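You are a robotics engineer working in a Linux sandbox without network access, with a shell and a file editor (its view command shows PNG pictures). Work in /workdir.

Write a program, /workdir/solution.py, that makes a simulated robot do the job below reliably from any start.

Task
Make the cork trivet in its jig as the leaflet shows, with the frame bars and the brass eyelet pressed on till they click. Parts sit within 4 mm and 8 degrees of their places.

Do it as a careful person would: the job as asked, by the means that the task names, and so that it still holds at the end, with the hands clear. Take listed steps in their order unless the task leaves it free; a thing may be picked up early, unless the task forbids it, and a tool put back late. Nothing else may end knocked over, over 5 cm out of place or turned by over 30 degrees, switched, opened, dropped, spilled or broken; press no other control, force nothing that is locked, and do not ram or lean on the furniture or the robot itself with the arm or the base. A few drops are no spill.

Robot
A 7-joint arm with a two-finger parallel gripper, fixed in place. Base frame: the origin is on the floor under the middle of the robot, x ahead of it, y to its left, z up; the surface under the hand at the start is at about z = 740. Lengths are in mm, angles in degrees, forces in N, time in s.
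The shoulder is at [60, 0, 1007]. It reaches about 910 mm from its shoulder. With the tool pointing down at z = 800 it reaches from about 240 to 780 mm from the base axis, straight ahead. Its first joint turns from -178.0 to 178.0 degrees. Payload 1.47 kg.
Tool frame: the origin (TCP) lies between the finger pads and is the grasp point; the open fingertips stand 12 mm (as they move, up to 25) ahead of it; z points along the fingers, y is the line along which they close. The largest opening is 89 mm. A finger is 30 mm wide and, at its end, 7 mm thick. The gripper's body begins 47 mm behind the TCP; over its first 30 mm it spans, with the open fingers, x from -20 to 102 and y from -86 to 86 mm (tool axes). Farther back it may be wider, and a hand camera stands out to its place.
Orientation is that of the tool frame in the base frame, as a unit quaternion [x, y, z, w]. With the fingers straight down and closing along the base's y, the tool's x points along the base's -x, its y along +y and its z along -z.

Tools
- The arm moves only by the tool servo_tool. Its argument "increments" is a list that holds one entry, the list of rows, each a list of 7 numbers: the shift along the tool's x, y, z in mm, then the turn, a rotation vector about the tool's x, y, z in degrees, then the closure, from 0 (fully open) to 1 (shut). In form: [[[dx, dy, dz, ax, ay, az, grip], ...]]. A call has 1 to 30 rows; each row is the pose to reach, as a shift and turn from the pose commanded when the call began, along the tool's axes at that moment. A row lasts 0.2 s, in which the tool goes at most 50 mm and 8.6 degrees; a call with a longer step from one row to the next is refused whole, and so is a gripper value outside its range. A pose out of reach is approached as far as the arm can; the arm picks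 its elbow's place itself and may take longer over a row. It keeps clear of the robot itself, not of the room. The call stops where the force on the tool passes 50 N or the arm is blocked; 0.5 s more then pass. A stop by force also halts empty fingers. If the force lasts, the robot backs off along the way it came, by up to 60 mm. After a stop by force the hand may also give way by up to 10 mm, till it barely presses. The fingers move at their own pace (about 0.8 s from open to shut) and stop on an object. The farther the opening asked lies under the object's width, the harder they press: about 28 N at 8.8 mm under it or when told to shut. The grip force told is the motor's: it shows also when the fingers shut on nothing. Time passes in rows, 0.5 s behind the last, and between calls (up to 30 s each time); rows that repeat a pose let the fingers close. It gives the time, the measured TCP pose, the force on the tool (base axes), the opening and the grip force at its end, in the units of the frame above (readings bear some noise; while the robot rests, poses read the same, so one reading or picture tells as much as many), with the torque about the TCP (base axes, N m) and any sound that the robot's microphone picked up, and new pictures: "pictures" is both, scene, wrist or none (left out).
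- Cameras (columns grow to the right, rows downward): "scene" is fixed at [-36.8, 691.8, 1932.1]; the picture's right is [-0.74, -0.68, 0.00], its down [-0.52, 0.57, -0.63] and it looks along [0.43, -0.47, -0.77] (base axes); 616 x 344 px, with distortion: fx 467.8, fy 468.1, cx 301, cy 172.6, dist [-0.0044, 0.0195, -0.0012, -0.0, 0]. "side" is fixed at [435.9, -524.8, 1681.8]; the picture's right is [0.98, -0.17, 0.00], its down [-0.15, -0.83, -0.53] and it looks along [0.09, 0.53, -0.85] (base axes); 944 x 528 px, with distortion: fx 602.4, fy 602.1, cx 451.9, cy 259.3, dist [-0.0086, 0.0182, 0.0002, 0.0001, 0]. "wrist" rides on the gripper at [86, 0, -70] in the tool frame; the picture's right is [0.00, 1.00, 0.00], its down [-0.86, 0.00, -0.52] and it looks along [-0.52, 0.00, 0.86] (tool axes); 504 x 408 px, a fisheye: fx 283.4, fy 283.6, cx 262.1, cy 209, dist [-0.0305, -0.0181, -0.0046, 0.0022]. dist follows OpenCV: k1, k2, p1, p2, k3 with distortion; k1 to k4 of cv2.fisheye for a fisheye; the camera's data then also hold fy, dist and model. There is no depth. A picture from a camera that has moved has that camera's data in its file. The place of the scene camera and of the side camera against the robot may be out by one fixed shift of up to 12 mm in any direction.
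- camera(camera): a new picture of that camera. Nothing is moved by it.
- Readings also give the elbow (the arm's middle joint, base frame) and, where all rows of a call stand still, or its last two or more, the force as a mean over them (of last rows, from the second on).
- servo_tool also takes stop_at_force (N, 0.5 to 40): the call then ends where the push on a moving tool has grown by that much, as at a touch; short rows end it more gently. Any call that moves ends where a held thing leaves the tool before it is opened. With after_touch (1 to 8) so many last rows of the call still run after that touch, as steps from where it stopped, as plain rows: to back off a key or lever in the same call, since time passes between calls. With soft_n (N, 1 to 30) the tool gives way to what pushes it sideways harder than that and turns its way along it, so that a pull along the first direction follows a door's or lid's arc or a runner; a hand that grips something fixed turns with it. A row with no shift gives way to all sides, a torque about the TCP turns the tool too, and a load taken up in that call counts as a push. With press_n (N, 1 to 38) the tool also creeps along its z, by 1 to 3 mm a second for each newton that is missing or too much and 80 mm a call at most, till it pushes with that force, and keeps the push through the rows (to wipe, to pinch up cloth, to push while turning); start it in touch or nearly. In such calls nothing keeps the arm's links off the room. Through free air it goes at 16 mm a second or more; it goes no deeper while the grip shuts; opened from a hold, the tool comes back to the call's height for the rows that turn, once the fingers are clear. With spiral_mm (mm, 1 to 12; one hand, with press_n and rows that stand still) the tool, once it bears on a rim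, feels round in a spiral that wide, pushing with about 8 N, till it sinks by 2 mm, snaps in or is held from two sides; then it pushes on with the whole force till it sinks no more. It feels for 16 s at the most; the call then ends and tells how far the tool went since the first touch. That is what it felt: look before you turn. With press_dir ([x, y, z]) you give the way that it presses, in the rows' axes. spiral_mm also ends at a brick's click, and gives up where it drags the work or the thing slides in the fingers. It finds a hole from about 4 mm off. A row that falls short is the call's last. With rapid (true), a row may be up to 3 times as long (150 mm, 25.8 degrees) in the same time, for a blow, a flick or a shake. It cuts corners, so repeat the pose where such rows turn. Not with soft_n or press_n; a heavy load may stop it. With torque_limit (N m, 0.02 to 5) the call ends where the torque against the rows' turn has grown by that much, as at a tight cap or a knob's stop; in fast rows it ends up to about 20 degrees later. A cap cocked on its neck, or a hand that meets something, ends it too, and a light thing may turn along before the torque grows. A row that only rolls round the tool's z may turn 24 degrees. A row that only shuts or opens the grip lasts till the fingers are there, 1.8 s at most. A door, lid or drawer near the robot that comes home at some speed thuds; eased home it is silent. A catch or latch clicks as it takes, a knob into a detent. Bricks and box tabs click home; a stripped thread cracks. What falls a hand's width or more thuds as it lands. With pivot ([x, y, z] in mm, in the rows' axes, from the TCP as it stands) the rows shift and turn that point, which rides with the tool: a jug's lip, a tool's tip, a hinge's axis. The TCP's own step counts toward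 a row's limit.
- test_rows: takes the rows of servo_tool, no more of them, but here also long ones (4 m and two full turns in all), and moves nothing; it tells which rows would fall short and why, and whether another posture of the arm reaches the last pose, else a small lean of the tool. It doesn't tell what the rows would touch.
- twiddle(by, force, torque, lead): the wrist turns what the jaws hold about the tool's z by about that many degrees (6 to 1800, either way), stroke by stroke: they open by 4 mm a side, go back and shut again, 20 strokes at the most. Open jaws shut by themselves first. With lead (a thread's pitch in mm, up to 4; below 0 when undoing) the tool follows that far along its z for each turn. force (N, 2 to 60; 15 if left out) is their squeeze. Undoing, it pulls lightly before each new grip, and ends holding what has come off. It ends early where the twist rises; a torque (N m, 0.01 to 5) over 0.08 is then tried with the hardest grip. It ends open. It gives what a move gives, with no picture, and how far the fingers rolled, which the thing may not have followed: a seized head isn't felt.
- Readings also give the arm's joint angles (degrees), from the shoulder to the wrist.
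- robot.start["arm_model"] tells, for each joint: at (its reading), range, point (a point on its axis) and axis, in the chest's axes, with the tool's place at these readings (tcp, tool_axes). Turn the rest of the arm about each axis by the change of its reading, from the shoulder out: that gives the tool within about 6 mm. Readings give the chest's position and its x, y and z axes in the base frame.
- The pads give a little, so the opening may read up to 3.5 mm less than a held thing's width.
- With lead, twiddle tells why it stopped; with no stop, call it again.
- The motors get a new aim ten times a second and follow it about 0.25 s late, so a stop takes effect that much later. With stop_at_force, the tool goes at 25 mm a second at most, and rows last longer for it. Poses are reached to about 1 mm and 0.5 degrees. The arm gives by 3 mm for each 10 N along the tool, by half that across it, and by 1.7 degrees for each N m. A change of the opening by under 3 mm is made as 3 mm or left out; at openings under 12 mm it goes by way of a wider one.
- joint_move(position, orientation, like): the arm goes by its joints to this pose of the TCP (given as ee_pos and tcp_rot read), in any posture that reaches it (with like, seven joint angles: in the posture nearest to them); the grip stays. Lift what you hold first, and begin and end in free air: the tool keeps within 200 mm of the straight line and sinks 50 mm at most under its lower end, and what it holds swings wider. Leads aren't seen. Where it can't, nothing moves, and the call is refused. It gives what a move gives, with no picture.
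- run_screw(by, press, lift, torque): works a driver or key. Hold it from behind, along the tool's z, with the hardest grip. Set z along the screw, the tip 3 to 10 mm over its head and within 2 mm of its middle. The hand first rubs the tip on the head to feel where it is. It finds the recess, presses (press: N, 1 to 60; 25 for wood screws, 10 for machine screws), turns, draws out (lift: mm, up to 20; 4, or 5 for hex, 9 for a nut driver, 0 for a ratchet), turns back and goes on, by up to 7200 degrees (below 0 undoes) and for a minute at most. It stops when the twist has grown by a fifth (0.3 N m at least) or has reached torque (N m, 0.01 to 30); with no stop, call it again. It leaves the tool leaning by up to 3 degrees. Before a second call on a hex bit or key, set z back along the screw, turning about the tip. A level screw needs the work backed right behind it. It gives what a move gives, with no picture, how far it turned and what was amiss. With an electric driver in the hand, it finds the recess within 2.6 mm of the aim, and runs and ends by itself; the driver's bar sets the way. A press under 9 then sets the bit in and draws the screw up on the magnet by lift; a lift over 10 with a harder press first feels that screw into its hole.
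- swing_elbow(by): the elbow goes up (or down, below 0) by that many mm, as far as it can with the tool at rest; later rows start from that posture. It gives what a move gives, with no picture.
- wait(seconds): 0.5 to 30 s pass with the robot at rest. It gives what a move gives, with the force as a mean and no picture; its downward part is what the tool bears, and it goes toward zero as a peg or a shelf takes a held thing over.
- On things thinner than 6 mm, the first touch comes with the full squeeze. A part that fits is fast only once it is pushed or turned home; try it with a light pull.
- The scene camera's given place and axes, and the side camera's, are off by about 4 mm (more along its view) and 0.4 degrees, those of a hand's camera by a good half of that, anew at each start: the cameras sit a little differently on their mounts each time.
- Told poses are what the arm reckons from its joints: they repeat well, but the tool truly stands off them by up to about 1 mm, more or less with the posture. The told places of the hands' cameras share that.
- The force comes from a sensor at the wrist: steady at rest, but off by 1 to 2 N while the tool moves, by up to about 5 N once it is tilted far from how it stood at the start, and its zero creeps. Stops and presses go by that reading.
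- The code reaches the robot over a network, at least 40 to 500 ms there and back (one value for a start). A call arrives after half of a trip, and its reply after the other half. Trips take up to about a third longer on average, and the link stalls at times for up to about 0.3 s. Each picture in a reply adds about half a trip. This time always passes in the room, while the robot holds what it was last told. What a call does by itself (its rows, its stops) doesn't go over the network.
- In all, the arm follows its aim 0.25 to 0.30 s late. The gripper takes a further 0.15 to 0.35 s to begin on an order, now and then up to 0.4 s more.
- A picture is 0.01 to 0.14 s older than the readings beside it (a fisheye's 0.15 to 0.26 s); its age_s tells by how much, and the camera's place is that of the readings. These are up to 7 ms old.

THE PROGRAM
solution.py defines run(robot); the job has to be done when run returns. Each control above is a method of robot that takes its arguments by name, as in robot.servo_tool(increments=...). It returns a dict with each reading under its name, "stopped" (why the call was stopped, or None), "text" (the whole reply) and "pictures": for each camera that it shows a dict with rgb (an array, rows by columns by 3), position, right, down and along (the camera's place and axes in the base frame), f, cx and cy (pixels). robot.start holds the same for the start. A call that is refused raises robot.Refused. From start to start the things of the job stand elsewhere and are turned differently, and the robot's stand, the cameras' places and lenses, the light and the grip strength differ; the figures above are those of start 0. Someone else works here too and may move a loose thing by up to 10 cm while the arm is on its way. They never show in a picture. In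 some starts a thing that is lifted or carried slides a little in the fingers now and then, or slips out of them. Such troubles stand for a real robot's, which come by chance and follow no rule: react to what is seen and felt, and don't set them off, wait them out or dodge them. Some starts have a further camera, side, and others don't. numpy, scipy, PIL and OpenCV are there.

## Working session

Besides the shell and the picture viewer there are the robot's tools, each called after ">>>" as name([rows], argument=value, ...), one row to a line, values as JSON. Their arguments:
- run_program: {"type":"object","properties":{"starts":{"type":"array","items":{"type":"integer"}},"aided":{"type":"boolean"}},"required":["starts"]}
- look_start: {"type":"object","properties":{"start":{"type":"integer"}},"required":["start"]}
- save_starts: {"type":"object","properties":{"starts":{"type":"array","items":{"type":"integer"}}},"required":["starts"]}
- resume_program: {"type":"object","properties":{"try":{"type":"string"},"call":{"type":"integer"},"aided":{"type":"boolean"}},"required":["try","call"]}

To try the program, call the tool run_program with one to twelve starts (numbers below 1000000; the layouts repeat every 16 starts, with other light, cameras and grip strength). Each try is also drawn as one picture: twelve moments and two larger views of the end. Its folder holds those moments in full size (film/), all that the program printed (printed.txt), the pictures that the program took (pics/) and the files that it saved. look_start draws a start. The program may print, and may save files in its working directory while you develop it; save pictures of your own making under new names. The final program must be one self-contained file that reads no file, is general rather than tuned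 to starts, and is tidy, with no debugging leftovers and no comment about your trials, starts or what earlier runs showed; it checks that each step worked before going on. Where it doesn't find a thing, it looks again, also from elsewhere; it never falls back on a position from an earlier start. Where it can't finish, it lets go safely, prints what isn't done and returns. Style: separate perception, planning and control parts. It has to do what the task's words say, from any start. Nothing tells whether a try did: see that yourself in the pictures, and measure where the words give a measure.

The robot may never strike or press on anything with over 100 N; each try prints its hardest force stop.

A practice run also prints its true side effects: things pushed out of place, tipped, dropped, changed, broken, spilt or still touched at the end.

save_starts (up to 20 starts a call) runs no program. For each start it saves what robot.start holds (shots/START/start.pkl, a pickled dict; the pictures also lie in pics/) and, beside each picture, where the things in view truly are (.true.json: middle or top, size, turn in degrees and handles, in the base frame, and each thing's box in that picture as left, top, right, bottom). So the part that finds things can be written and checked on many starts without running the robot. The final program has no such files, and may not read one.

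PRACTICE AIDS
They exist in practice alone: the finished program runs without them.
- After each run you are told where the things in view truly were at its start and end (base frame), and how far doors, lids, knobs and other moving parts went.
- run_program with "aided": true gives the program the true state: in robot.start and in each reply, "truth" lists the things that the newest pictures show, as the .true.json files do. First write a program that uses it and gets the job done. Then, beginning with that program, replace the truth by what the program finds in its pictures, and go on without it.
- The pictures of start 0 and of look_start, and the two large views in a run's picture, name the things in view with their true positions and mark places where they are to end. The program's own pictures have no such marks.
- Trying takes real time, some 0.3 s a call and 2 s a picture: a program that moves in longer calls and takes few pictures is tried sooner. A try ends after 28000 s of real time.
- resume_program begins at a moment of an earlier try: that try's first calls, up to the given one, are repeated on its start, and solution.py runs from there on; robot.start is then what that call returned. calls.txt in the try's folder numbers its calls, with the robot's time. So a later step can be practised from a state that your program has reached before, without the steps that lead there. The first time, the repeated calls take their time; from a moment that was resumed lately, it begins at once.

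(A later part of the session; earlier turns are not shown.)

```bash
cd /workdir && cat build.sh && wc -l src/*.py && cat src/a_kit.py
```

```text
#!/bin/sh
cd /workdir
cat src/a_kit.py src/b_see.py src/c_plan.py src/d_control.py src/e_job.py > solution.py
[ "$1" = final ] || cat dev/debug.py $1 >> solution.py
python3 -m py_compile solution.py && rm -rf __pycache__
  177 src/a_kit.py
  401 src/b_see.py
  293 src/c_plan.py
  121 src/d_control.py
  307 src/e_job.py
 1299 total
"""Makes the cork trivet in its jig: long bars, short bars, red corks, plain corks, eyelet.

The file has five parts: the shapes of the kit and the hand, perception, planning, control,
and the job that ties them together. Lengths are in mm, angles in degrees, forces in N.
"""
import collections
import copy
import functools
import itertools
from dataclasses import dataclass, replace

import cv2
import numpy as np
from scipy.ndimage import gaussian_filter1d, map_coordinates
from scipy.optimize import least_squares
from scipy.spatial.transform import Rotation

# ======================================================================================
# Shapes of the kit and the hand
# ======================================================================================

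# Heights are counted from the table. The board's x axis points along its tab.
TABLE_GUESS = 740.0
BOARD_HALF, BOARD_TOP, RIB_TOP, PEG_TOP = 72.8, 9.0, 20.0, 22.5
TAB_END, TAB_HALF, TAB_HOLE, TAB_HOLE_RADIUS = 129.8, 24.9, 104.9, 8.0
JIG_HALF, JIG_TOP = 88.0, 8.0
LEAFLET_WIDTH, LEAFLET_DEPTH, LEAFLET_HEIGHT = 420.0, 193.0, 265.0
SIZE = {'long': (145.6, 18.0, 16.0), 'short': (109.2, 18.0, 16.0),
        'red': (49.0, 24.0, 24.0), 'plain': (49.0, 24.0, 24.0), 'eyelet': (23.6, 23.6, 17.3)}
NAME = {'long': 'long bar', 'short': 'short bar', 'red': 'red cork', 'plain': 'plain cork',
        'eyelet': 'eyelet'}
BARS, CORKS = ('long', 'short'), ('red', 'plain')
HOLE_OFFSET, HOLE_RADIUS = {'long': 45.0, 'short': 33.0}, 3.4
RING_OUTER, RING_INNER = 11.75, 4.45
FULL_OPENING, FINGER_HALF_WIDTH = 89.0, 15.0
UP = np.array([0.0, 0.0, 1.0])


@dataclass(frozen=True)
class Seat:
    """Where a part belongs on the board: its middle, its turn and the height of its top."""
    kind: str
    x: float
    y: float
    yaw: float
    top: float


# The leaflet's steps in their order. Red corks lie along the tab, plain ones across it.
SEATS = ([Seat('long', 0.0, 63.8 * s, 0.0, 25.0) for s in (1, -1)]
         + [Seat('short', 63.8 * s, 0.0, 90.0, 25.0) for s in (-1, 1)]
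         + [Seat('red', 28.4 * s, y * s, 0.0, 33.0) for s in (1, -1) for y in (42.3, 14.6)]
         + [Seat('plain', -x * s, 28.4 * s, 90.0, 33.0) for s in (1, -1) for x in (42.3, 14.6)]
         + [Seat('eyelet', TAB_HOLE, 0.0, 0.0, 18.0)])


def unit(angle):
    return np.array([np.cos(np.radians(angle)), np.sin(np.radians(angle)), 0.0])


def bearing(vector):
    return float(np.degrees(np.arctan2(vector[1], vector[0])))


def wrap(angle, period=360.0):
    return (angle + period / 2) % period - period / 2


def turn(rotation_vector):
    return Rotation.from_rotvec(rotation_vector, degrees=True).as_matrix()


@dataclass(frozen=True, eq=False)
class Frame:
    """A rigid placement: an origin and three axes (the matrix's columns)."""
    origin: np.ndarray
    axes: np.ndarray

    @staticmethod
    def level(origin, yaw):
        return Frame(np.array(origin, float), turn(yaw * UP))

    @property
    def yaw(self):
        return bearing(self.axes[:, 0])

    def outward(self, points):
        return np.asarray(points, float) @ self.axes.T + self.origin

    def inward(self, points):
        return (np.asarray(points, float) - self.origin) @ self.axes

    def then(self, other):
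        return Frame(self.outward(other.origin), self.axes @ other.axes)

    def inverse(self):
        return Frame(self.inward(np.zeros(3)), self.axes.T)

    def nudged(self, change):
        """The frame shifted by change[:3] and turned by change[3:], along its own axes."""
        return self.then(Frame(np.array(change[:3], float), turn(change[3:])))


@dataclass(frozen=True, eq=False)
class Box:
    frame: Frame
    half: np.ndarray

    @staticmethod
    def between(low, high):
        low, high = np.array(low, float), np.array(high, float)
        return Box(Frame.level((low + high) / 2, 0.0), np.abs(high - low) / 2)

    def within(self, frame):
        return Box(frame.then(self.frame), self.half)

    def distance(self, points):
        excess = np.abs(self.frame.inward(points)) - self.half
        return np.linalg.norm(np.maximum(excess, 0), axis=-1) + np.minimum(excess.max(-1), 0)

    def skin(self, spacing):
        """Points that cover the surface."""
        ticks = [np.linspace(-1, 1, int(np.ceil(2 * h / spacing)) + 1) for h in self.half]
        grid = np.stack(np.meshgrid(*ticks), -1).reshape(-1, 3)
        return self.frame.outward(grid[np.abs(grid).max(1) > 0.999] * self.half)


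@dataclass(frozen=True, eq=False)
class Leaflet:
    """The tent-shaped leaflet; its frame lies on the table, with y along the ridge."""
    frame: Frame

    def distance(self, points):
        local = np.abs(self.frame.inward(points))
        slope = np.arctan2(LEAFLET_DEPTH / 2, LEAFLET_HEIGHT)
        face = (local[..., 0] - LEAFLET_DEPTH / 2) * np.cos(slope) + local[..., 2] * np.sin(slope)
        return np.max([face, local[..., 1] - LEAFLET_WIDTH / 2, local[..., 2] - LEAFLET_HEIGHT], 0)

    def skin(self, spacing):
        across = np.linspace(-1, 1, int(2 * LEAFLET_HEIGHT / spacing) | 1)
        along = np.linspace(-1, 1, int(LEAFLET_WIDTH / spacing))
        return self.frame.outward([(a * LEAFLET_DEPTH / 2, b * LEAFLET_WIDTH / 2,
                                    (1 - abs(a)) * LEAFLET_HEIGHT) for a in across for b in along])


@dataclass(eq=False)
class Part:
    """A loose part. Its frame lies in its middle, with x along it and z up when it lies right."""
    kind: str
    frame: Frame

    @property
    def box(self):
        return Box(self.frame, np.array(SIZE[self.kind]) / 2)


def tip_reach(gap):
    """How far the fingertips stand ahead of the TCP; they swing on 55 mm links."""
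    return float(np.sqrt(55.0 ** 2 - (gap / 2 - 9.0) ** 2) - 30.0)


def finger_boxes(gap):
    """The fingers and their links in the tool frame, the two tips first."""
    tip, width = tip_reach(gap), FINGER_HALF_WIDTH
    pieces = ((0, 7, 0, 20), (0, 11, 20, 38), (-2, 24, 38, 54), (-6, 42, 54, 100))
    return [Box.between((-width, side * (gap / 2 + inner), tip - near),
                        (width, side * (gap / 2 + outer), tip - far))
            for inner, outer, near, far in pieces for side in (1, -1)]


PALM = Box.between((-22, -52, -47), (22, 52, -77))
HAND_BODY = [PALM,
             Box.between((-40, -55, -77), (40, 55, -150)),
             Box.between((-72, -22, -95), (-40, 22, -150)),
             Box.between((66, -24, -55), (114, 24, -108)),
             Box.between((40, -12, -108), (95, 12, -150)),
             Box.between((-46, -46, -150), (46, 46, -300))]
```

```bash
cd /workdir && cat src/b_see.py
```

```text
# ======================================================================================
# Perception
# ======================================================================================

BRIGHTNESS, WARMTH, HUE = range(3)  # the layers of a picture in which edges are sought
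WARM = 0.3                          # the hue above which a spot is wood, cork or brass
FIXED = 1e-3                        # the spread of a quantity that a fit must leave alone
ON_TABLE = (20, 20, FIXED, FIXED, FIXED, 20)


class View:
    """A picture of the hand's fisheye camera, with its colours told against the table's."""

    def __init__(self, picture, tool, gap, mount, table_tint=None):
        axes = np.array([picture['right'], picture['down'], picture['along']], float).T
        self.camera = Frame(np.array(picture['position'], float), axes).nudged(mount)
        self.tool = tool
        self.focal = np.array([picture['f'], picture['fy']], float)
        self.middle = np.array([picture['cx'], picture['cy']], float)
        self.distortion = np.array(picture['dist'], float)
        rgb = np.asarray(picture['rgb'], np.float32) + 4
        self.clear = self._field_of_view(rgb.shape[:2])
        for box in finger_boxes(gap) + [PALM]:
            self.hide(box.within(tool))
        logs = np.log(cv2.GaussianBlur(rgb, (0, 0), 0.8))
        tone = np.dstack([logs[..., 0] - logs[..., 1], logs[..., 1] - logs[..., 2], logs[..., 1]])
        self.table_tint = self._table_tint(tone, table_tint)
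        self.tone = (tone - self.table_tint).astype(np.float32)  # redness, yellowness, lightness
        red_green, green_blue, green = self.table_tint
        balanced = rgb / np.exp([green + red_green, green, green - green_blue])
        self.layers = (balanced[..., 0],
                       balanced[..., 0] - 0.25 * balanced[..., 1] - 0.75 * balanced[..., 2],
                       hue(self.tone))

    def _field_of_view(self, shape):
        rows, columns = np.indices(shape)
        radius = np.hypot(columns - self.middle[0], rows - self.middle[1])
        clear = np.zeros(shape, np.uint8)
        clear[2:-2, 2:-2] = radius[2:-2, 2:-2] < 0.93 * self.focal[0]
        return clear

    def _table_tint(self, tone, earlier):
        usable = tone[(self.clear > 0) & (tone[..., 2] > np.log(35))]
        green = usable[usable[:, 0] < np.percentile(usable[:, 0], 10) + 0.08]
        tint = np.median(green, axis=0)
        return earlier if earlier is not None and tint[0] > earlier[0] + 0.12 else tint

    def project(self, points):
        local = self.camera.inward(points)
        sideways = np.linalg.norm(local[..., :2], axis=-1, keepdims=True) + 1e-9
        angle = np.minimum(np.arctan2(sideways, local[..., 2:]), 1.3)
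        stretch = 1 + sum(k * angle ** (2 * i + 2) for i, k in enumerate(self.distortion))
        return local[..., :2] / sideways * angle * stretch * self.focal + self.middle

    def hide(self, shape, margin=3):
        """Marks the part of the picture that a convex shape covers."""
        hull = cv2.convexHull(np.round(self.project(shape.skin(15))).astype(np.int32))
        self.clear = self.clear.copy()
        cv2.fillConvexPoly(self.clear, hull, 0)
        cv2.polylines(self.clear, [hull], True, 0, 2 * margin + 1)

    def without(self, shapes):
        view = copy.copy(self)
        for shape in shapes:
            view.hide(shape)
        return view

    def remounted(self, change):
        view = copy.copy(self)
        view.camera = self.camera.nudged(change)
        return view

    def shows(self, pixels):
        return sample(self.clear, pixels, order=0) > 0


def hue(tone):
    return tone[..., 0] + 0.75 * tone[..., 1]


def sample(layer, pixels, order=1):
    return map_coordinates(layer, [pixels[..., 1], pixels[..., 0]], order=order)


def disc(radius):
    return cv2.getStructuringElement(cv2.MORPH_ELLIPSE, (2 * int(radius) + 1,) * 2)


def blobs(mask):
    """The connected regions of a mask, the largest first."""
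    count, labels, stats, _ = cv2.connectedComponentsWithStats(mask.astype(np.uint8))
    for index in sorted(range(1, count), key=lambda i: -stats[i, cv2.CC_STAT_AREA]):
        yield labels == index


class Overhead:
    """Several views blended into one look from straight above, at a given height."""
    CELL = 2.0

    def __init__(self, views, middle, half, height):
        ticks = np.arange(-half, half, self.CELL)
        x, y = np.meshgrid(middle[0] + ticks, middle[1] + ticks)
        self.points = np.dstack([x, y, np.full_like(x, height)])
        total, tone = np.zeros(x.shape), np.zeros(self.points.shape)
        for view in views:
            pixels = view.project(self.points).astype(np.float32)
            rays = view.camera.origin - self.points
            steepness = rays[..., 2] / np.linalg.norm(rays, axis=-1)
            weight = cv2.remap(view.clear, pixels, None, cv2.INTER_NEAREST) * steepness ** 16
            weight[steepness < 0.62] = 0
            tone += weight[..., None] * cv2.remap(view.tone, pixels, None, cv2.INTER_LINEAR)
            total += weight
        self.seen = total > 0
        self.tone = tone / np.maximum(total, 1e-12)[..., None]
        self.warm = self.seen & (hue(self.tone) > WARM)
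        self.green = self.seen & (self.tone[..., 0] < 0.08) & (np.abs(self.tone[..., 1]) < 0.12)

    def cell_of(self, points):
        return (np.asarray(points)[..., :2] - self.points[0, 0, :2]) / self.CELL

    def inside(self, outline):
        mask = np.zeros(self.seen.shape, np.uint8)
        cv2.fillConvexPoly(mask, np.round(self.cell_of(outline)).astype(np.int32), 1)
        return mask > 0


def find_table(overhead):
    """The outline of as much of the table as has been seen."""
    green = cv2.morphologyEx(overhead.green.astype(np.uint8), cv2.MORPH_OPEN, disc(4))
    region = next(blobs(green), None)
    if region is None:
        return None
    return cv2.convexHull(overhead.points[region][:, :2].astype(np.float32))[:, 0]


def find_board(overhead, table_outline, table_z):
    """The board's rough frame, on the table under the middle of its square."""
    wood = (overhead.warm & overhead.inside(table_outline)).astype(np.uint8)
    wood = cv2.morphologyEx(cv2.morphologyEx(wood, cv2.MORPH_CLOSE, disc(2)), cv2.MORPH_OPEN, disc(7))
    for region in blobs(wood):
        points = overhead.points[region]
        if not 0.9 < len(points) * overhead.CELL ** 2 / (2 * BOARD_HALF) ** 2 < 1.35:
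            continue
        best_share, best = 0.0, None
        for yaw in range(0, 360, 2):
            frame = Frame.level([*(points.mean(0) - 10.5 * unit(yaw))[:2], table_z], yaw)
            x, y, _ = frame.inward(points).T
            on_square = np.maximum(np.abs(x), np.abs(y)) < BOARD_HALF + 1
            on_tab = (x > 0) & (x < TAB_END + 1) & (np.abs(y) < TAB_HALF + 1)
            share = np.mean(on_square | on_tab)
            if share > best_share:
                best_share, best = share, frame
        if best_share > 0.93:
            return best
    return None


def find_leaflet(overhead, table_outline, table_z, robot_xy):
    """The leaflet, from the edge on which its white face meets the table."""
    redness, yellowness, lightness = np.moveaxis(overhead.tone, -1, 0)
    paper = overhead.seen & (redness > 0.09) & (redness < 0.3) & (yellowness < 0.1) & (lightness > 0.05)
    paper &= cv2.erode(overhead.inside(table_outline).astype(np.uint8), disc(8)) > 0
    paper = cv2.morphologyEx(paper.astype(np.uint8), cv2.MORPH_CLOSE, disc(3))
    for region in itertools.islice(blobs(cv2.morphologyEx(paper, cv2.MORPH_OPEN, disc(3))), 3):
        points = overhead.points[region]
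        away = bearing(points.mean(0)[:2] - robot_xy)
        rims = []
        for yaw in np.arange(away - 50, away + 50, 0.5):
            depth = points @ unit(yaw)
            front = np.percentile(depth, 0.2)
            rims.append((np.sum(depth < front + 8), yaw, front))
        _, yaw, front = max(rims)
        along = points[points @ unit(yaw) < front + 12] @ unit(yaw + 90)
        if abs(np.ptp(along) - LEAFLET_WIDTH) < 25:
            middle = (front + LEAFLET_DEPTH / 2) * unit(yaw) + (along.min() + along.max()) / 2 * unit(yaw + 90)
            return Leaflet(Frame.level(middle + table_z * UP, yaw))
    return None


def best_footprint(mask, length, width, cell):
    """Where a rectangle fills a mask best and has it empty all round: score, fill, cell, yaw."""
    reach = int((np.hypot(length, width) / 2 + 14) / cell)
    x, y = np.meshgrid(*[np.arange(-reach, reach + 1) * cell] * 2)
    best = (-1.0, 0.0, None, 0.0)
    for yaw in np.arange(0, 180, 4.0 if length > width else 45.0):
        c, s, _ = unit(yaw)
        ends, sides = np.abs(x * c + y * s) - length / 2, np.abs(y * c - x * s) - width / 2
        core = (ends < -2) & (sides < -2)
        caps, flanks = (np.abs(ends - 7) < 5) & (sides < 0), (np.abs(sides - 7) < 5) & (ends < 0)
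        fill, spill = (cv2.filter2D(mask, -1, kernel.astype(np.float32), borderType=cv2.BORDER_CONSTANT)
                       for kernel in (core / core.sum(), (caps / caps.sum() + flanks / flanks.sum()) / 2))
        _, score, _, (column, row) = cv2.minMaxLoc(fill - spill)
        if score > best[0]:
            best = (score, fill[row, column], (row, column), yaw)
    return best


def split_blob(mask, points, tone, table_z):
    """Explains a warm region by parts, the longest first; parts may touch one another."""
    mask, parts = mask.astype(np.float32), []
    for kind in ('long', 'short', 'plain', 'eyelet'):
        length, width, _ = SIZE[kind]
        while mask.sum() * Overhead.CELL ** 2 > 0.62 * length * width:
            score, fill, cell, yaw = best_footprint(mask, length, width, Overhead.CELL)
            if score < 0.62 or fill < 0.88:
                break
            box = Part(kind, Frame.level(points[cell], yaw)).box
            distance = box.distance(points)
            redness = np.median(tone[(distance < -3) & (mask > 0), 0])
            found = 'red' if redness > 0.65 else kind
            if kind in BARS and found != kind:
                break
            parts.append(Part(found, Frame.level([*points[cell][:2], table_z + SIZE[found][2] / 2], yaw)))
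            mask[distance < 4] = 0
    return parts


def find_parts(overhead, table_outline, board, in_full_view=True):
    """The parts that lie on the table."""
    x, y, _ = np.moveaxis(board.inward(overhead.points), -1, 0)
    on_board = (np.maximum(np.abs(x), np.abs(y)) < JIG_HALF - 3) | (
        (x > 0) & (x < TAB_END + 5) & (np.abs(y) < TAB_HALF + 5))
    mask = (overhead.warm & overhead.inside(table_outline) & ~on_board).astype(np.uint8)
    mask = cv2.morphologyEx(cv2.morphologyEx(mask, cv2.MORPH_CLOSE, disc(2)), cv2.MORPH_OPEN, disc(2))
    unseen = cv2.dilate((~overhead.seen & ~on_board).astype(np.uint8), disc(1),
                        borderType=cv2.BORDER_CONSTANT, borderValue=1) > 0
    parts = []
    for region in blobs(mask):
        area = region.sum() * overhead.CELL ** 2
        if area < 300:
            break
        if area > 12000 or (in_full_view and (region & unseen).any()):
            continue
        rows, columns = np.nonzero(region)
        window = np.s_[max(rows.min() - 8, 0):rows.max() + 9, max(columns.min() - 8, 0):columns.max() + 9]
        parts += split_blob(region[window], overhead.points[window], overhead.tone[window], board.origin[2])
    return parts


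class Outline:
    """Points on a shape's edges, each with its direction, its darker side and its layer."""

    def __init__(self):
        self.rows = []

    def line(self, start, end, outward, layer, spacing=4.0):
        start, end = np.array(start, float), np.array(end, float)
        length = np.linalg.norm(end - start)
        for share in np.linspace(0, 1, int(length / spacing) + 2):
            self.rows.append([*(start + share * (end - start)), *((end - start) / length), *outward, layer])

    def ring(self, middle, radius, sign, layer, count=16):
        for angle in np.arange(count) * 360.0 / count:
            self.rows.append([*(middle + radius * unit(angle)), *unit(angle + 90), *(sign * unit(angle)), layer])

    def holes(self, kind, frame):
        for side in (1, -1):
            middle = frame.outward([side * HOLE_OFFSET[kind], 0, SIZE[kind][2] / 2])
            self.ring(middle, HOLE_RADIUS, -1, BRIGHTNESS)

    def arrays(self):
        table = np.array(self.rows)
        return table[:, :3], table[:, 3:6], table[:, 6:9], table[:, 9].astype(int)


def seat_frame(seat):
    return Frame.level([seat.x, seat.y, seat.top - SIZE[seat.kind][2] / 2], seat.yaw)


def board_outline(filled, eye):
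    """The board's edges that stand out against the jig or the table, seen from a point."""
    outline = Outline()

    def rim(middle, direction, half_length, height, layer=BRIGHTNESS):
        middle, along = middle + height * UP, half_length * unit(direction + 90)
        if (eye - middle) @ unit(direction) < 0:
            outline.line(middle - along, middle + along, unit(direction), layer)

    bars = [seat for seat in filled if seat.kind in BARS]
    for direction in (0, 90, 180, 270):
        covered = any(unit(direction)[:2] @ (seat.x, seat.y) > 1 for seat in bars)
        if covered:
            rim(BOARD_HALF * unit(direction), direction, 50, bars[0].top, WARMTH)
        elif direction:
            rim(BOARD_HALF * unit(direction), direction, 48 if bars else 69, BOARD_TOP)
        elif not bars:
            for side in (90, 270):
                rim(BOARD_HALF * unit(0) + 56 * unit(side), 0, 13, BOARD_TOP)
    for side in (90, 270):
        rim(107 * unit(0) + TAB_HALF * unit(side), side, 19, BOARD_TOP)
    rim(TAB_END * unit(0), 0, TAB_HALF - 3, BOARD_TOP)
    if not any(seat.kind == 'eyelet' for seat in filled):
        outline.ring(np.array([TAB_HOLE, 0, BOARD_TOP]), TAB_HOLE_RADIUS, -1, BRIGHTNESS, 24)
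    for seat in bars:
        outline.holes(seat.kind, seat_frame(seat))
    return outline


def part_outline(kind, eye):
    """A part's edges in its own frame, seen from a point."""
    outline = Outline()
    x, y, z = np.array(SIZE[kind]) / 2
    if kind in BARS:
        for side in (1, -1):
            outline.line((2 - x, side * y, z), (x - 2, side * y, z), (0, side, 0), WARMTH)
            outline.line((side * x, 2 - y, z), (side * x, y - 2, z), (side, 0, 0), WARMTH, 1.5)
        outline.holes(kind, Frame.level(np.zeros(3), 0))
    elif kind == 'eyelet':
        outline.ring(z * UP, RING_OUTER, 1, WARMTH, 32)
        outline.ring(z * UP, RING_INNER, -1, WARMTH, 24)
    else:
        facing, spread = np.arctan2(eye[2], eye[1]), np.arccos(y / np.hypot(eye[1], eye[2]))
        along = np.array([1.0, 0, 0])
        for side in (1, -1):
            normal = np.array([0, np.cos(facing + side * spread), np.sin(facing + side * spread)])
            outline.line(y * normal - (x - 4) * along, y * normal + (x - 4) * along, normal, WARMTH, 2.5)
            end_in_view = side * eye[0] > x
            for angle in facing + np.pi * end_in_view + np.linspace(-0.9, 0.9, 10):
                spoke = np.array([0, np.cos(angle), np.sin(angle)])
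                outward = -side * along if end_in_view and abs(eye[0]) < x else side * along
                outline.rows.append([*(side * x * along + (y - 0.5) * spoke), *np.cross(along, spoke),
                                     *outward, WARMTH])
    return outline


def project_edges(view, frame, edges):
    """Where edge points fall in a picture, and the direction to their darker side."""
    points, directions, outward, _ = edges
    pixels = view.project(frame.outward(points))
    along = view.project(frame.outward(points + 0.1 * directions)) - pixels
    across = along[:, ::-1] * (-1, 1) / (np.linalg.norm(along, axis=1, keepdims=True) + 1e-9)
    side = np.sum((view.project(frame.outward(points + 0.1 * outward)) - pixels) * across, 1, keepdims=True)
    return pixels, across * np.where(side < 0, -1, 1)


def match_edges(view, frame, edges, reach):
    """Seeks each edge point's step in the picture: in view?, found?, its pixel, its direction."""
    pixels, across = project_edges(view, frame, edges)
    steps = np.arange(-reach - 1, reach + 1.01, 0.25)
    probes = pixels[:, None] + steps[:, None] * across[:, None]
    profiles = np.zeros(probes.shape[:2])
    for layer in set(edges[3]):
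        profiles[edges[3] == layer] = sample(view.layers[layer], probes[edges[3] == layer])
    fall = -4 * gaussian_filter1d(profiles, 2.5, axis=1, order=1, mode='nearest')
    peak, index = fall[:, 4:-4].argmax(1) + 4, np.arange(len(fall))
    before, top, after = (fall[index, peak + k] for k in (-1, 0, 1))
    offset = steps[peak] + 0.25 * np.clip((before - after) / (2 * (before - 2 * top + after) - 1e-9), -1, 1)
    visible = view.shows(pixels)
    found = visible & (top > 0.025) & (top >= before) & (top >= after)
    return visible, found, pixels + offset[:, None] * across, across


@dataclass
class Fit:
    frame: Frame
    mount: np.ndarray
    support: float        # the share of the edge points in view that the pictures bear out
    agreeing: np.ndarray  # which ones these are, in the last view


def align(views, outline_from, frame, spread, reaches, mount_spread=(FIXED,) * 6):
    """Fits a shape's frame, and the camera's seat on its mount, to the edges in the pictures."""
    spread = np.array([*spread, *mount_spread], float)
    free, change = spread > FIXED, np.zeros(12)
    edge_sets = [outline_from(frame.inward(view.camera.origin)).arrays() for view in views]

    def misses(values, matches):
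        change[free] = values
        moved = frame.nudged(change[:6])
        return [np.sum((view.remounted(change[6:]).project(moved.outward(edges[0])) - pixels) * across, 1)
                for view, edges, (_, _, pixels, across) in zip(views, edge_sets, matches)]

    def residuals(values, matches):
        kept = [miss[match[1]] for miss, match in zip(misses(values, matches), matches)]
        return np.concatenate([*kept, values / spread[free]])

    for reach in reaches:
        matches = [match_edges(view.remounted(change[6:]), frame.nudged(change[:6]), edges, reach)
                   for view, edges in zip(views, edge_sets)]
        values = least_squares(residuals, change[free], args=(matches,), loss='cauchy',
                               f_scale=max(0.5, reach / 4), max_nfev=15).x
        agreeing = [match[1] & (np.abs(miss) < 1.2) for miss, match in zip(misses(values, matches), matches)]
    in_view = sum(match[0].sum() for match in matches)
    return Fit(frame.nudged(change[:6]), change[6:].copy(),
               sum(a.sum() for a in agreeing) / max(in_view, 20), agreeing[-1])


def measure_board(views, board, filled, spread, mount_spread=(FIXED,) * 6, reaches=(3, 2, 1.5)):
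    return align(views, lambda eye: board_outline(filled, eye), board, spread, reaches, mount_spread)


def measure_part(view, part, spread=ON_TABLE, reaches=(10, 6, 3, 2)):
    return align([view], lambda eye: part_outline(part.kind, eye), part.frame, spread, reaches)


def measure_held(view, part):
    spread = {'long': (3, 1.5, 0.5, FIXED, 0.5, 2), 'short': (3, 1.5, 0.5, FIXED, 0.5, 2),
              'eyelet': (2, 2, FIXED, FIXED, FIXED, FIXED)}.get(part.kind, (FIXED, 1, FIXED, FIXED, FIXED, FIXED))
    return measure_part(view, part, spread, (5, 3, 2))
```

```bash
cd /workdir && cat src/c_plan.py src/d_control.py
```

```text
# ======================================================================================
# Planning
# ======================================================================================

CARRY_LIFT = 45.0     # a carried part's underside passes this high over the table
HOVER_TIPS = 66.0     # the fingertips' height for a close look and for empty moves
PINCH_HEIGHT = {'long': 8.0, 'short': 8.0, 'red': 15.0, 'plain': 15.0, 'eyelet': 10.0}
ENTRY = {'long': PEG_TOP, 'short': 25.0, 'red': 33.0, 'plain': 33.0, 'eyelet': BOARD_TOP}
LOWEST_TIPS = {'long': RIB_TOP + 1.5, 'short': RIB_TOP + 1.5, 'red': 30.0, 'plain': 30.0, 'eyelet': BOARD_TOP + 2}
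PART_MARGIN, LEAFLET_MARGIN = 2.0, 8.0


@dataclass(frozen=True, eq=False)
class Pose:
    """A pose of the tool. Its camera side faces the heading, which counts on past a half turn;
    pitch swings the fingers from straight down toward the heading, and lean sideways."""
    position: np.ndarray
    heading: float
    pitch: float = 0.0
    lean: float = 0.0

    @staticmethod
    def of(frame, near_heading):
        heading, dip, roll = Rotation.from_matrix(frame.axes).as_euler('ZYX', degrees=True)
        return Pose(frame.origin, near_heading + wrap(heading - near_heading), -dip, wrap(roll - 180))

    @property
    def frame(self):
        angles = [self.heading, -self.pitch, 180 + self.lean]
        return Frame(self.position, Rotation.from_euler('ZYX', angles, degrees=True).as_matrix())

    @property
    def angles(self):
        return np.array([self.heading, self.pitch, self.lean])

    def shifted(self, shift):
        return replace(self, position=self.position + shift)

    def at_height(self, z):
        return self.shifted((z - self.position[2]) * UP)

    def steps_to(self, goal, stride, swing):
        """Evenly spaced poses up to the goal, at most a stride and a swing apart."""
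        shift, change = goal.position - self.position, goal.angles - self.angles
        count = int(max(np.linalg.norm(shift) / stride, np.linalg.norm(change) / swing)) + 1
        return [Pose(self.position + share * shift, *(self.angles + share * change))
                for share in np.arange(1, count + 1) / count]


class Kinematics:
    """The arm's reach, with its elbow up in the plane through the shoulder and the wrist."""
    LEAST_ELBOW_BEND = 33.0
    MOVING = [0, 1, 3, 4, 5, 6]

    def __init__(self, start):
        model = start['arm_model']
        chest = Frame(np.array(start['chest position'], float), np.array(start['chest axes'], float).T)
        axes = np.array(model['axis'], float) @ chest.axes.T
        self.readings = np.array(model['at'], float)
        self.points = chest.outward(model['point'])
        self.axes = axes / np.linalg.norm(axes, axis=1, keepdims=True)
        tool_axes = Rotation.from_matrix(np.array(model['tool_axes'], float).T).as_matrix()
        self.tool = chest.then(Frame(np.array(model['tcp'], float), tool_axes))
        self.foot = self.points[0] * (1, 1, 0)
        self.hand_length = -self.tool.inward(self.points[5])[2]
        self.span = (np.linalg.norm(np.diff(self.points[[1, 3, 5]], axis=0), axis=1).sum()
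                     + np.linalg.norm(self.tool.inward(self.points[5])[:2]))

    def azimuth(self, point):
        return bearing(point - self.foot)

    def radius(self, point):
        return float(np.linalg.norm((point - self.foot)[:2]))

    def polar(self, azimuth, radius, z):
        return self.foot + radius * unit(azimuth) + z * UP

    def twist(self, pose):
        return pose.heading - self.azimuth(pose.position)

    def pose_of(self, frame):
        """The pose of a tool frame with the least twist in the wrist."""
        return Pose.of(frame, self.azimuth(frame.origin))

    def _forward(self, joints):
        link, points, axes = Frame.level(np.zeros(3), 0), [], []
        for point, axis, rotation in zip(self.points, self.axes,
                                         turn(self.axes * (joints - self.readings)[:, None])):
            points.append(link.outward(point))
            axes.append(link.axes @ axis)
            link = link.then(Frame(point - rotation @ point, rotation))
        return link.then(self.tool), np.array(points), np.array(axes)

    def joints(self, pose):
        """The joint angles for a pose, or None if it is out of reach."""
        goal = pose.frame
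        joints = np.array([self.azimuth(pose.position), 30, 0, 100, 0, 50, 0], float)
        tool, _, axes = self._forward(joints)
        joints[6] = np.sign(axes[6, 2]) * wrap(pose.heading - tool.yaw)
        for _ in range(30):
            tool, points, axes = self._forward(joints)
            error = np.r_[goal.origin - tool.origin,
                          300 * Rotation.from_matrix(goal.axes @ tool.axes.T).as_rotvec()]
            if np.linalg.norm(error) < 0.5:
                return joints
            slopes = np.vstack([np.cross(axes, tool.origin - points).T, 300 * axes.T])[:, self.MOVING]
            step = np.degrees(np.linalg.solve(slopes.T @ slopes + 25 * np.eye(6), slopes.T @ error))
            joints[self.MOVING] += step * min(1, 20 / np.abs(step).max())
            joints[3] = max(joints[3], self.LEAST_ELBOW_BEND)
        return None

    def reaches(self, pose):
        wrist = pose.frame.outward([0, 0, -self.hand_length])
        return np.linalg.norm(wrist - self.points[1]) < self.span and self.joints(pose) is not None


class Scene:
    """What is known of the table and the things on it."""

    def __init__(self):
        self.table_z = TABLE_GUESS
        self.table_outline = self.board = self.leaflet = None
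        self.parts, self.filled = [], []

    def seat(self, seat):
        return self.board.then(seat_frame(seat))

    def work_boxes(self):
        """The jig, the board and what has been fitted to it."""
        boxes = [Box.between((-JIG_HALF, -JIG_HALF, 0), (JIG_HALF, JIG_HALF, BOARD_TOP)),
                 Box.between((-BOARD_HALF, -BOARD_HALF, 0), (BOARD_HALF, BOARD_HALF, PEG_TOP)),
                 Box.between((0, -TAB_HALF, 0), (TAB_END, TAB_HALF, BOARD_TOP))]
        return ([box.within(self.board) for box in boxes]
                + [Part(seat.kind, self.seat(seat)).box for seat in self.filled])

    def room(self, points, skip=None, work=True):
        """How far points stay outside the margins round the leaflet, the parts and the work."""
        boxes = [part.box for part in self.parts if part is not skip] + (self.work_boxes() if work else [])
        low = points[points[:, 2] < self.table_z + 120]
        gaps = [box.distance(low).min(initial=100) - PART_MARGIN for box in boxes]
        if self.leaflet:
            gaps.append(self.leaflet.distance(points).min() - LEAFLET_MARGIN)
        return min(gaps, default=100.0)

    def on_table(self, point, margin):
        return cv2.pointPolygonTest(self.table_outline, (float(point[0]), float(point[1])), True) > margin


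@functools.lru_cache
def hand_points(gap):
    """Points that cover the hand, in the tool frame."""
    fingers = finger_boxes(gap)
    return np.vstack([box.skin(4) for box in fingers[:4]] + [box.skin(12) for box in fingers[4:]]
                     + [box.skin(20) for box in HAND_BODY])


@dataclass(frozen=True, eq=False)
class Grasp:
    pose: Pose
    opening: float   # the fingers' gap on the way down
    width: float     # the gap that holding the part gives
    held: Frame      # the part in the tool frame, once the fingers have squared it
    fit_to_seat: bool  # whether the part can go to its seat as it is held


def grasp_pose(spot, top, low, width, heading, pitch):
    """The pose that centres the pads on a spot of the table, their lowest corner at a height."""
    rise, tilt = (top - low) / 2, np.radians(abs(pitch))
    pad_back = -rise * np.tan(tilt)
    pad_front = min(rise / max(np.tan(tilt), 1e-6), pad_back + 2 * FINGER_HALF_WIDTH / np.cos(tilt))
    sense = -1 if pitch < 0 else 1
    corner = spot + low * UP - sense * (pad_back + pad_front) / 2 * unit(heading)
    axes = Pose(corner, heading, pitch).frame.axes
    return Pose(corner - axes @ (-sense * FINGER_HALF_WIDTH, 0, tip_reach(width)), heading, pitch)


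def grasp_styles(kind):
    """Ways to take a lying part, as (cost, turn against the part, skew, offset along it, pitch)."""
    if kind in BARS:
        reach = SIZE[kind][0] / 2 - FINGER_HALF_WIDTH
        ways = [(side, skew, offset) for side in (0, 180) for skew in (0, 15, -15, 30, -30, 45, -45)
                for offset in (0, 8, -8, reach / 2, -reach / 2, reach - 8, 8 - reach)]
    elif kind in CORKS:
        ways = ([(side, skew, 0) for side in (90, 270) for skew in (0, 8, -8)]
                + [(side, skew, 0) for side in (0, 180) for skew in (0, 12, -12, 24, -24)])
    else:
        ways = [(side, 0, 0) for side in range(0, 360, 15)]
    return [(pitch + 0.8 * abs(skew) + 0.4 * abs(offset), side, skew, offset, pitch)
            for side, skew, offset in ways for pitch in range(0, 56, 5)]


def plan_grasp(scene, kinematics, part):
    """The plainest grasp that the arm reaches with room for the hand, or None."""
    length, thickness, top = SIZE[part.kind]
    azimuth = kinematics.azimuth(part.frame.origin)
    options = []
    for cost, side, skew, offset, pitch in grasp_styles(part.kind):
        twist = wrap(part.frame.yaw + side + skew - azimuth)
        by_ends = part.kind in CORKS and side % 180 == 90
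        fit_to_seat = not (pitch or skew or abs(offset) > 8 or (part.kind in CORKS and not by_ends))
        if abs(twist) < (65 if pitch else 170):
            cost += 100 * (not fit_to_seat) + abs(twist) * (0.4 if pitch else 0.03)
            options.append((cost, twist, skew, offset, pitch, by_ends, fit_to_seat))
    for _, twist, skew, offset, pitch, by_ends, fit_to_seat in sorted(options):
        width = length if by_ends else thickness
        spot = part.frame.outward([offset, 0, 0]) * (1, 1, 0) + scene.table_z * UP
        low = PINCH_HEIGHT[part.kind] if fit_to_seat else max(3.5, 8 - pitch / 5)
        pose = grasp_pose(spot, top, low, width, azimuth + twist, pitch)
        if not kinematics.reaches(pose):
            continue
        pivot = Frame.level(spot, 0)
        swept = [Part(part.kind, Frame.level(spot, share * skew).then(pivot.inverse()).then(part.frame))
                 for share in (0.5, 1)]
        if skew and min(scene.room(step.box.skin(6), part) for step in swept) < -PART_MARGIN:
            continue
        skewed = np.radians(abs(skew))
        span = width / np.cos(skewed) + (thickness if by_ends else 2 * FINGER_HALF_WIDTH) * np.tan(skewed)
        for spare in (18, 12, 7):
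            opening = round(span + spare)
            if scene.room(pose.frame.outward(hand_points(opening)), part) > 0:
                return Grasp(pose, opening, width, pose.frame.inverse().then(swept[-1].frame), fit_to_seat)
    return None


def plan_set_down(scene, kinematics, kind, grasp):
    """A free spot in easy reach for a held part, near where it is: the pose that lays it there."""
    here = grasp.pose
    spots = [kinematics.polar(kinematics.azimuth(scene.board.origin) + offset, radius, scene.table_z)
             for offset in range(-60, 61, 3) for radius in range(420, 681, 20)]
    spots.sort(key=lambda spot: np.linalg.norm(spot - here.position))
    for spare, spot in itertools.product((22, 8), spots):
        if not scene.on_table(spot, 90):
            continue
        pose = replace(here, heading=kinematics.azimuth(spot))
        pose = pose.shifted((spot - pose.frame.outward(grasp.held.origin)) * (1, 1, 0))
        laid = Part(kind, pose.frame.then(grasp.held))
        if (scene.room(laid.box.skin(10)) > spare
                and scene.room(pose.frame.outward(hand_points(round(grasp.width + 16)))) > spare / 2
                and kinematics.reaches(pose)):
            again = plan_grasp(scene, kinematics, laid)
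            if again and again.fit_to_seat:
                return pose
    return None


def plan_seating(scene, kinematics, seat, held, gap):
    """The pose that puts a held part on its seat, of the ways round that leave room for the hand."""
    options = []
    for side in range(0, 360, 30 if seat.kind == 'eyelet' else 180):
        part = scene.seat(seat).nudged([0, 0, 0, 0, 0, side])
        pose = kinematics.pose_of(part.then(held.inverse()))
        room = scene.room(pose.frame.outward(hand_points(round(gap + 8))), work=False)
        if kinematics.reaches(pose):
            options.append((abs(kinematics.twist(pose)) + 50 * max(2 - room, 0), side, pose))
    return min(options)[2] if options else None


def seating_frame(seat, kind, held, near):
    """The tool frame nearest to a pose that lays a held part on a seat."""
    part = near.frame.then(held)
    if kind == 'eyelet':
        goal = Frame.level(seat.origin, part.yaw)
    else:
        goal = Frame.level(seat.origin, part.yaw + wrap(seat.yaw - part.yaw, 180))
    return goal.then(held.inverse())


def plan_route(scene, kinematics, start, goal, points):
    """Waypoints from one raised pose to another that keep the hand's points off the leaflet."""

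    def drawn_in(pose, radius, angles):
        if kinematics.radius(pose.position) > radius:
            pose = replace(pose, position=kinematics.polar(kinematics.azimuth(pose.position), radius,
                                                           pose.position[2]))
        return Pose(pose.position, *angles)

    def room_at(pose):
        return scene.leaflet.distance(pose.frame.outward(points)).min()

    def room(route):
        return min(room_at(step) for a, b in zip([start] + route, route) for step in a.steps_to(b, 20, 8))

    if scene.leaflet is None:
        return [goal]
    needed = min(room_at(start), room_at(goal), 2 * LEAFLET_MARGIN)
    routes = [[goal]] + [[drawn_in(start, radius, start.angles), drawn_in(goal, radius, goal.angles), goal]
                         for radius in (680, 620, 560, 500, 440)]
    for route in routes:
        if room(route) > needed - 2:
            return route
    return max(routes, key=room)


# ======================================================================================
# Control
# ======================================================================================

class Arm:
    """Moves the arm and its gripper, and keeps track of the pose that was last commanded."""
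    STRIDE, SWING = 30.0, 7.0   # the most that the tool shifts and turns in a row
    ROWS_A_CALL = 24
    STIFFNESS, SIDE_STIFFNESS = 2.2, 6.5   # N/mm, along the tool and across it
    HARDEST_PRESS = 42.0

    def __init__(self, robot, kinematics):
        self.robot, self.kinematics = robot, kinematics
        self.reply = robot.start
        self.aim = kinematics.pose_of(self.tool)
        self.closure = 0.0
        self.clicks = 0

    @property
    def tool(self):
        return Frame(np.array(self.reply['ee_pos'], float), Rotation.from_quat(self.reply['tcp_rot']).as_matrix())

    @property
    def pose(self):
        return Pose.of(self.tool, self.aim.heading)

    @property
    def gap(self):
        return float(self.reply['finger_gap'])

    @property
    def force(self):
        return np.array(self.reply['force'], float)

    @property
    def tips_z(self):
        return self.tool.outward([0, 0, tip_reach(self.gap)])[2]

    def holds(self, width):
        return self.closure == 1.0 and width - 4 < self.gap < width + 3

    def _note(self, reply):
        self.reply = reply
        self.clicks += any(sound in str(reply.get('heard')) for sound in ('snap', 'click'))

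    def _servo(self, poses, loaded=False, **options):
        """Runs one call through the poses; tells whether it went to its end."""
        steps = [self.aim.frame.inverse().then(pose.frame) for pose in poses]
        rows = [[*step.origin.tolist(), *Rotation.from_matrix(step.axes).as_rotvec(degrees=True).tolist(),
                 self.closure] for step in steps]
        self._note(self.robot.servo_tool(increments=[rows], **options))
        self.aim = poses[-1]
        astray = (np.linalg.norm(self.pose.position - self.aim.position) > 6
                  or np.abs(self.pose.angles - self.aim.angles).max() > 2.5)
        if self.reply['stopped'] or (astray and not loaded):
            self.aim = self.pose
            return False
        return True

    def move(self, waypoints, picture=False):
        """Goes through free air, resting at each waypoint; tells whether it arrived."""
        poses = []
        for start, goal in zip([self.aim] + waypoints, waypoints):
            if np.linalg.norm(goal.position - start.position) + np.abs(goal.angles - start.angles).max() > 2:
                poses += start.steps_to(goal, self.STRIDE, self.SWING) + [goal]
        poses += [waypoints[-1]] * (2 if picture else 1)
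        calls = -(-len(poses) // self.ROWS_A_CALL)
        for index in range(calls):
            options = {'pictures': 'wrist'} if picture and index == calls - 1 else {}
            if not self._servo(poses[index * len(poses) // calls:(index + 1) * len(poses) // calls], **options):
                return False
        # A stop leaves the commanded pose a little uncertain; resting poses scatter round it.
        aim, pose = self.aim, self.pose
        self.aim = Pose(0.8 * aim.position + 0.2 * pose.position, *(0.8 * aim.angles + 0.2 * pose.angles))
        return True

    def take_posture(self, pose):
        """Goes to a pose by the joints, into the posture that the planner reckons with."""
        self._note(self.robot.joint_move(position=pose.position.tolist(),
                                         orientation=Rotation.from_matrix(pose.frame.axes).as_quat().tolist(),
                                         like=self.kinematics.joints(pose).tolist()))
        self.aim = pose

    def feel_down(self, z, force):
        """Lowers the tool to a height or to a light touch; tells whether it got to the height."""
        goal = self.aim.at_height(z)
        stride = max(2.0, abs(self.aim.position[2] - z) / 12)
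        arrived = self._servo(self.aim.steps_to(goal, stride, self.SWING), loaded=True, stop_at_force=force)
        if not arrived:
            self.aim = goal.at_height(self.pose.position[2])
        return arrived

    def rub_to(self, spot):
        """Slides sideways to a spot while bearing lightly on what the tool has touched."""
        self._servo([replace(self.aim, position=np.r_[spot[:2], self.aim.position[2] - 2.5])] * 2, loaded=True)

    def press(self):
        """Pushes straight down from a touch, harder and harder till a click; tells if one came."""
        clicks, free_force, depth, push = self.clicks, self.force, 5.0, np.zeros(3)
        for _ in range(14):
            goal = self.aim.shifted(push * (1, 1, 0) / self.SIDE_STIFFNESS - depth * UP)
            went = self._servo([goal] * 2, loaded=True)
            push = self.force - free_force
            if not went or self.clicks > clicks or push[2] > self.HARDEST_PRESS - 1.5:
                break
            depth = min(2.5, (self.HARDEST_PRESS - push[2]) / self.STIFFNESS)
        return self.clicks > clicks

    def prepare_gap(self, gap):
        """Sets the gap that the fingers take during the next move."""
        self.closure = float(np.clip(1 - (gap + 0.5) / FULL_OPENING, 0, 1))

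    def open_to(self, gap):
        self.prepare_gap(gap)
        self._servo([self.aim] * 2, loaded=True)

    def shut(self):
        self.closure = 1.0
        self._servo([self.aim] * 2, loaded=True)
```

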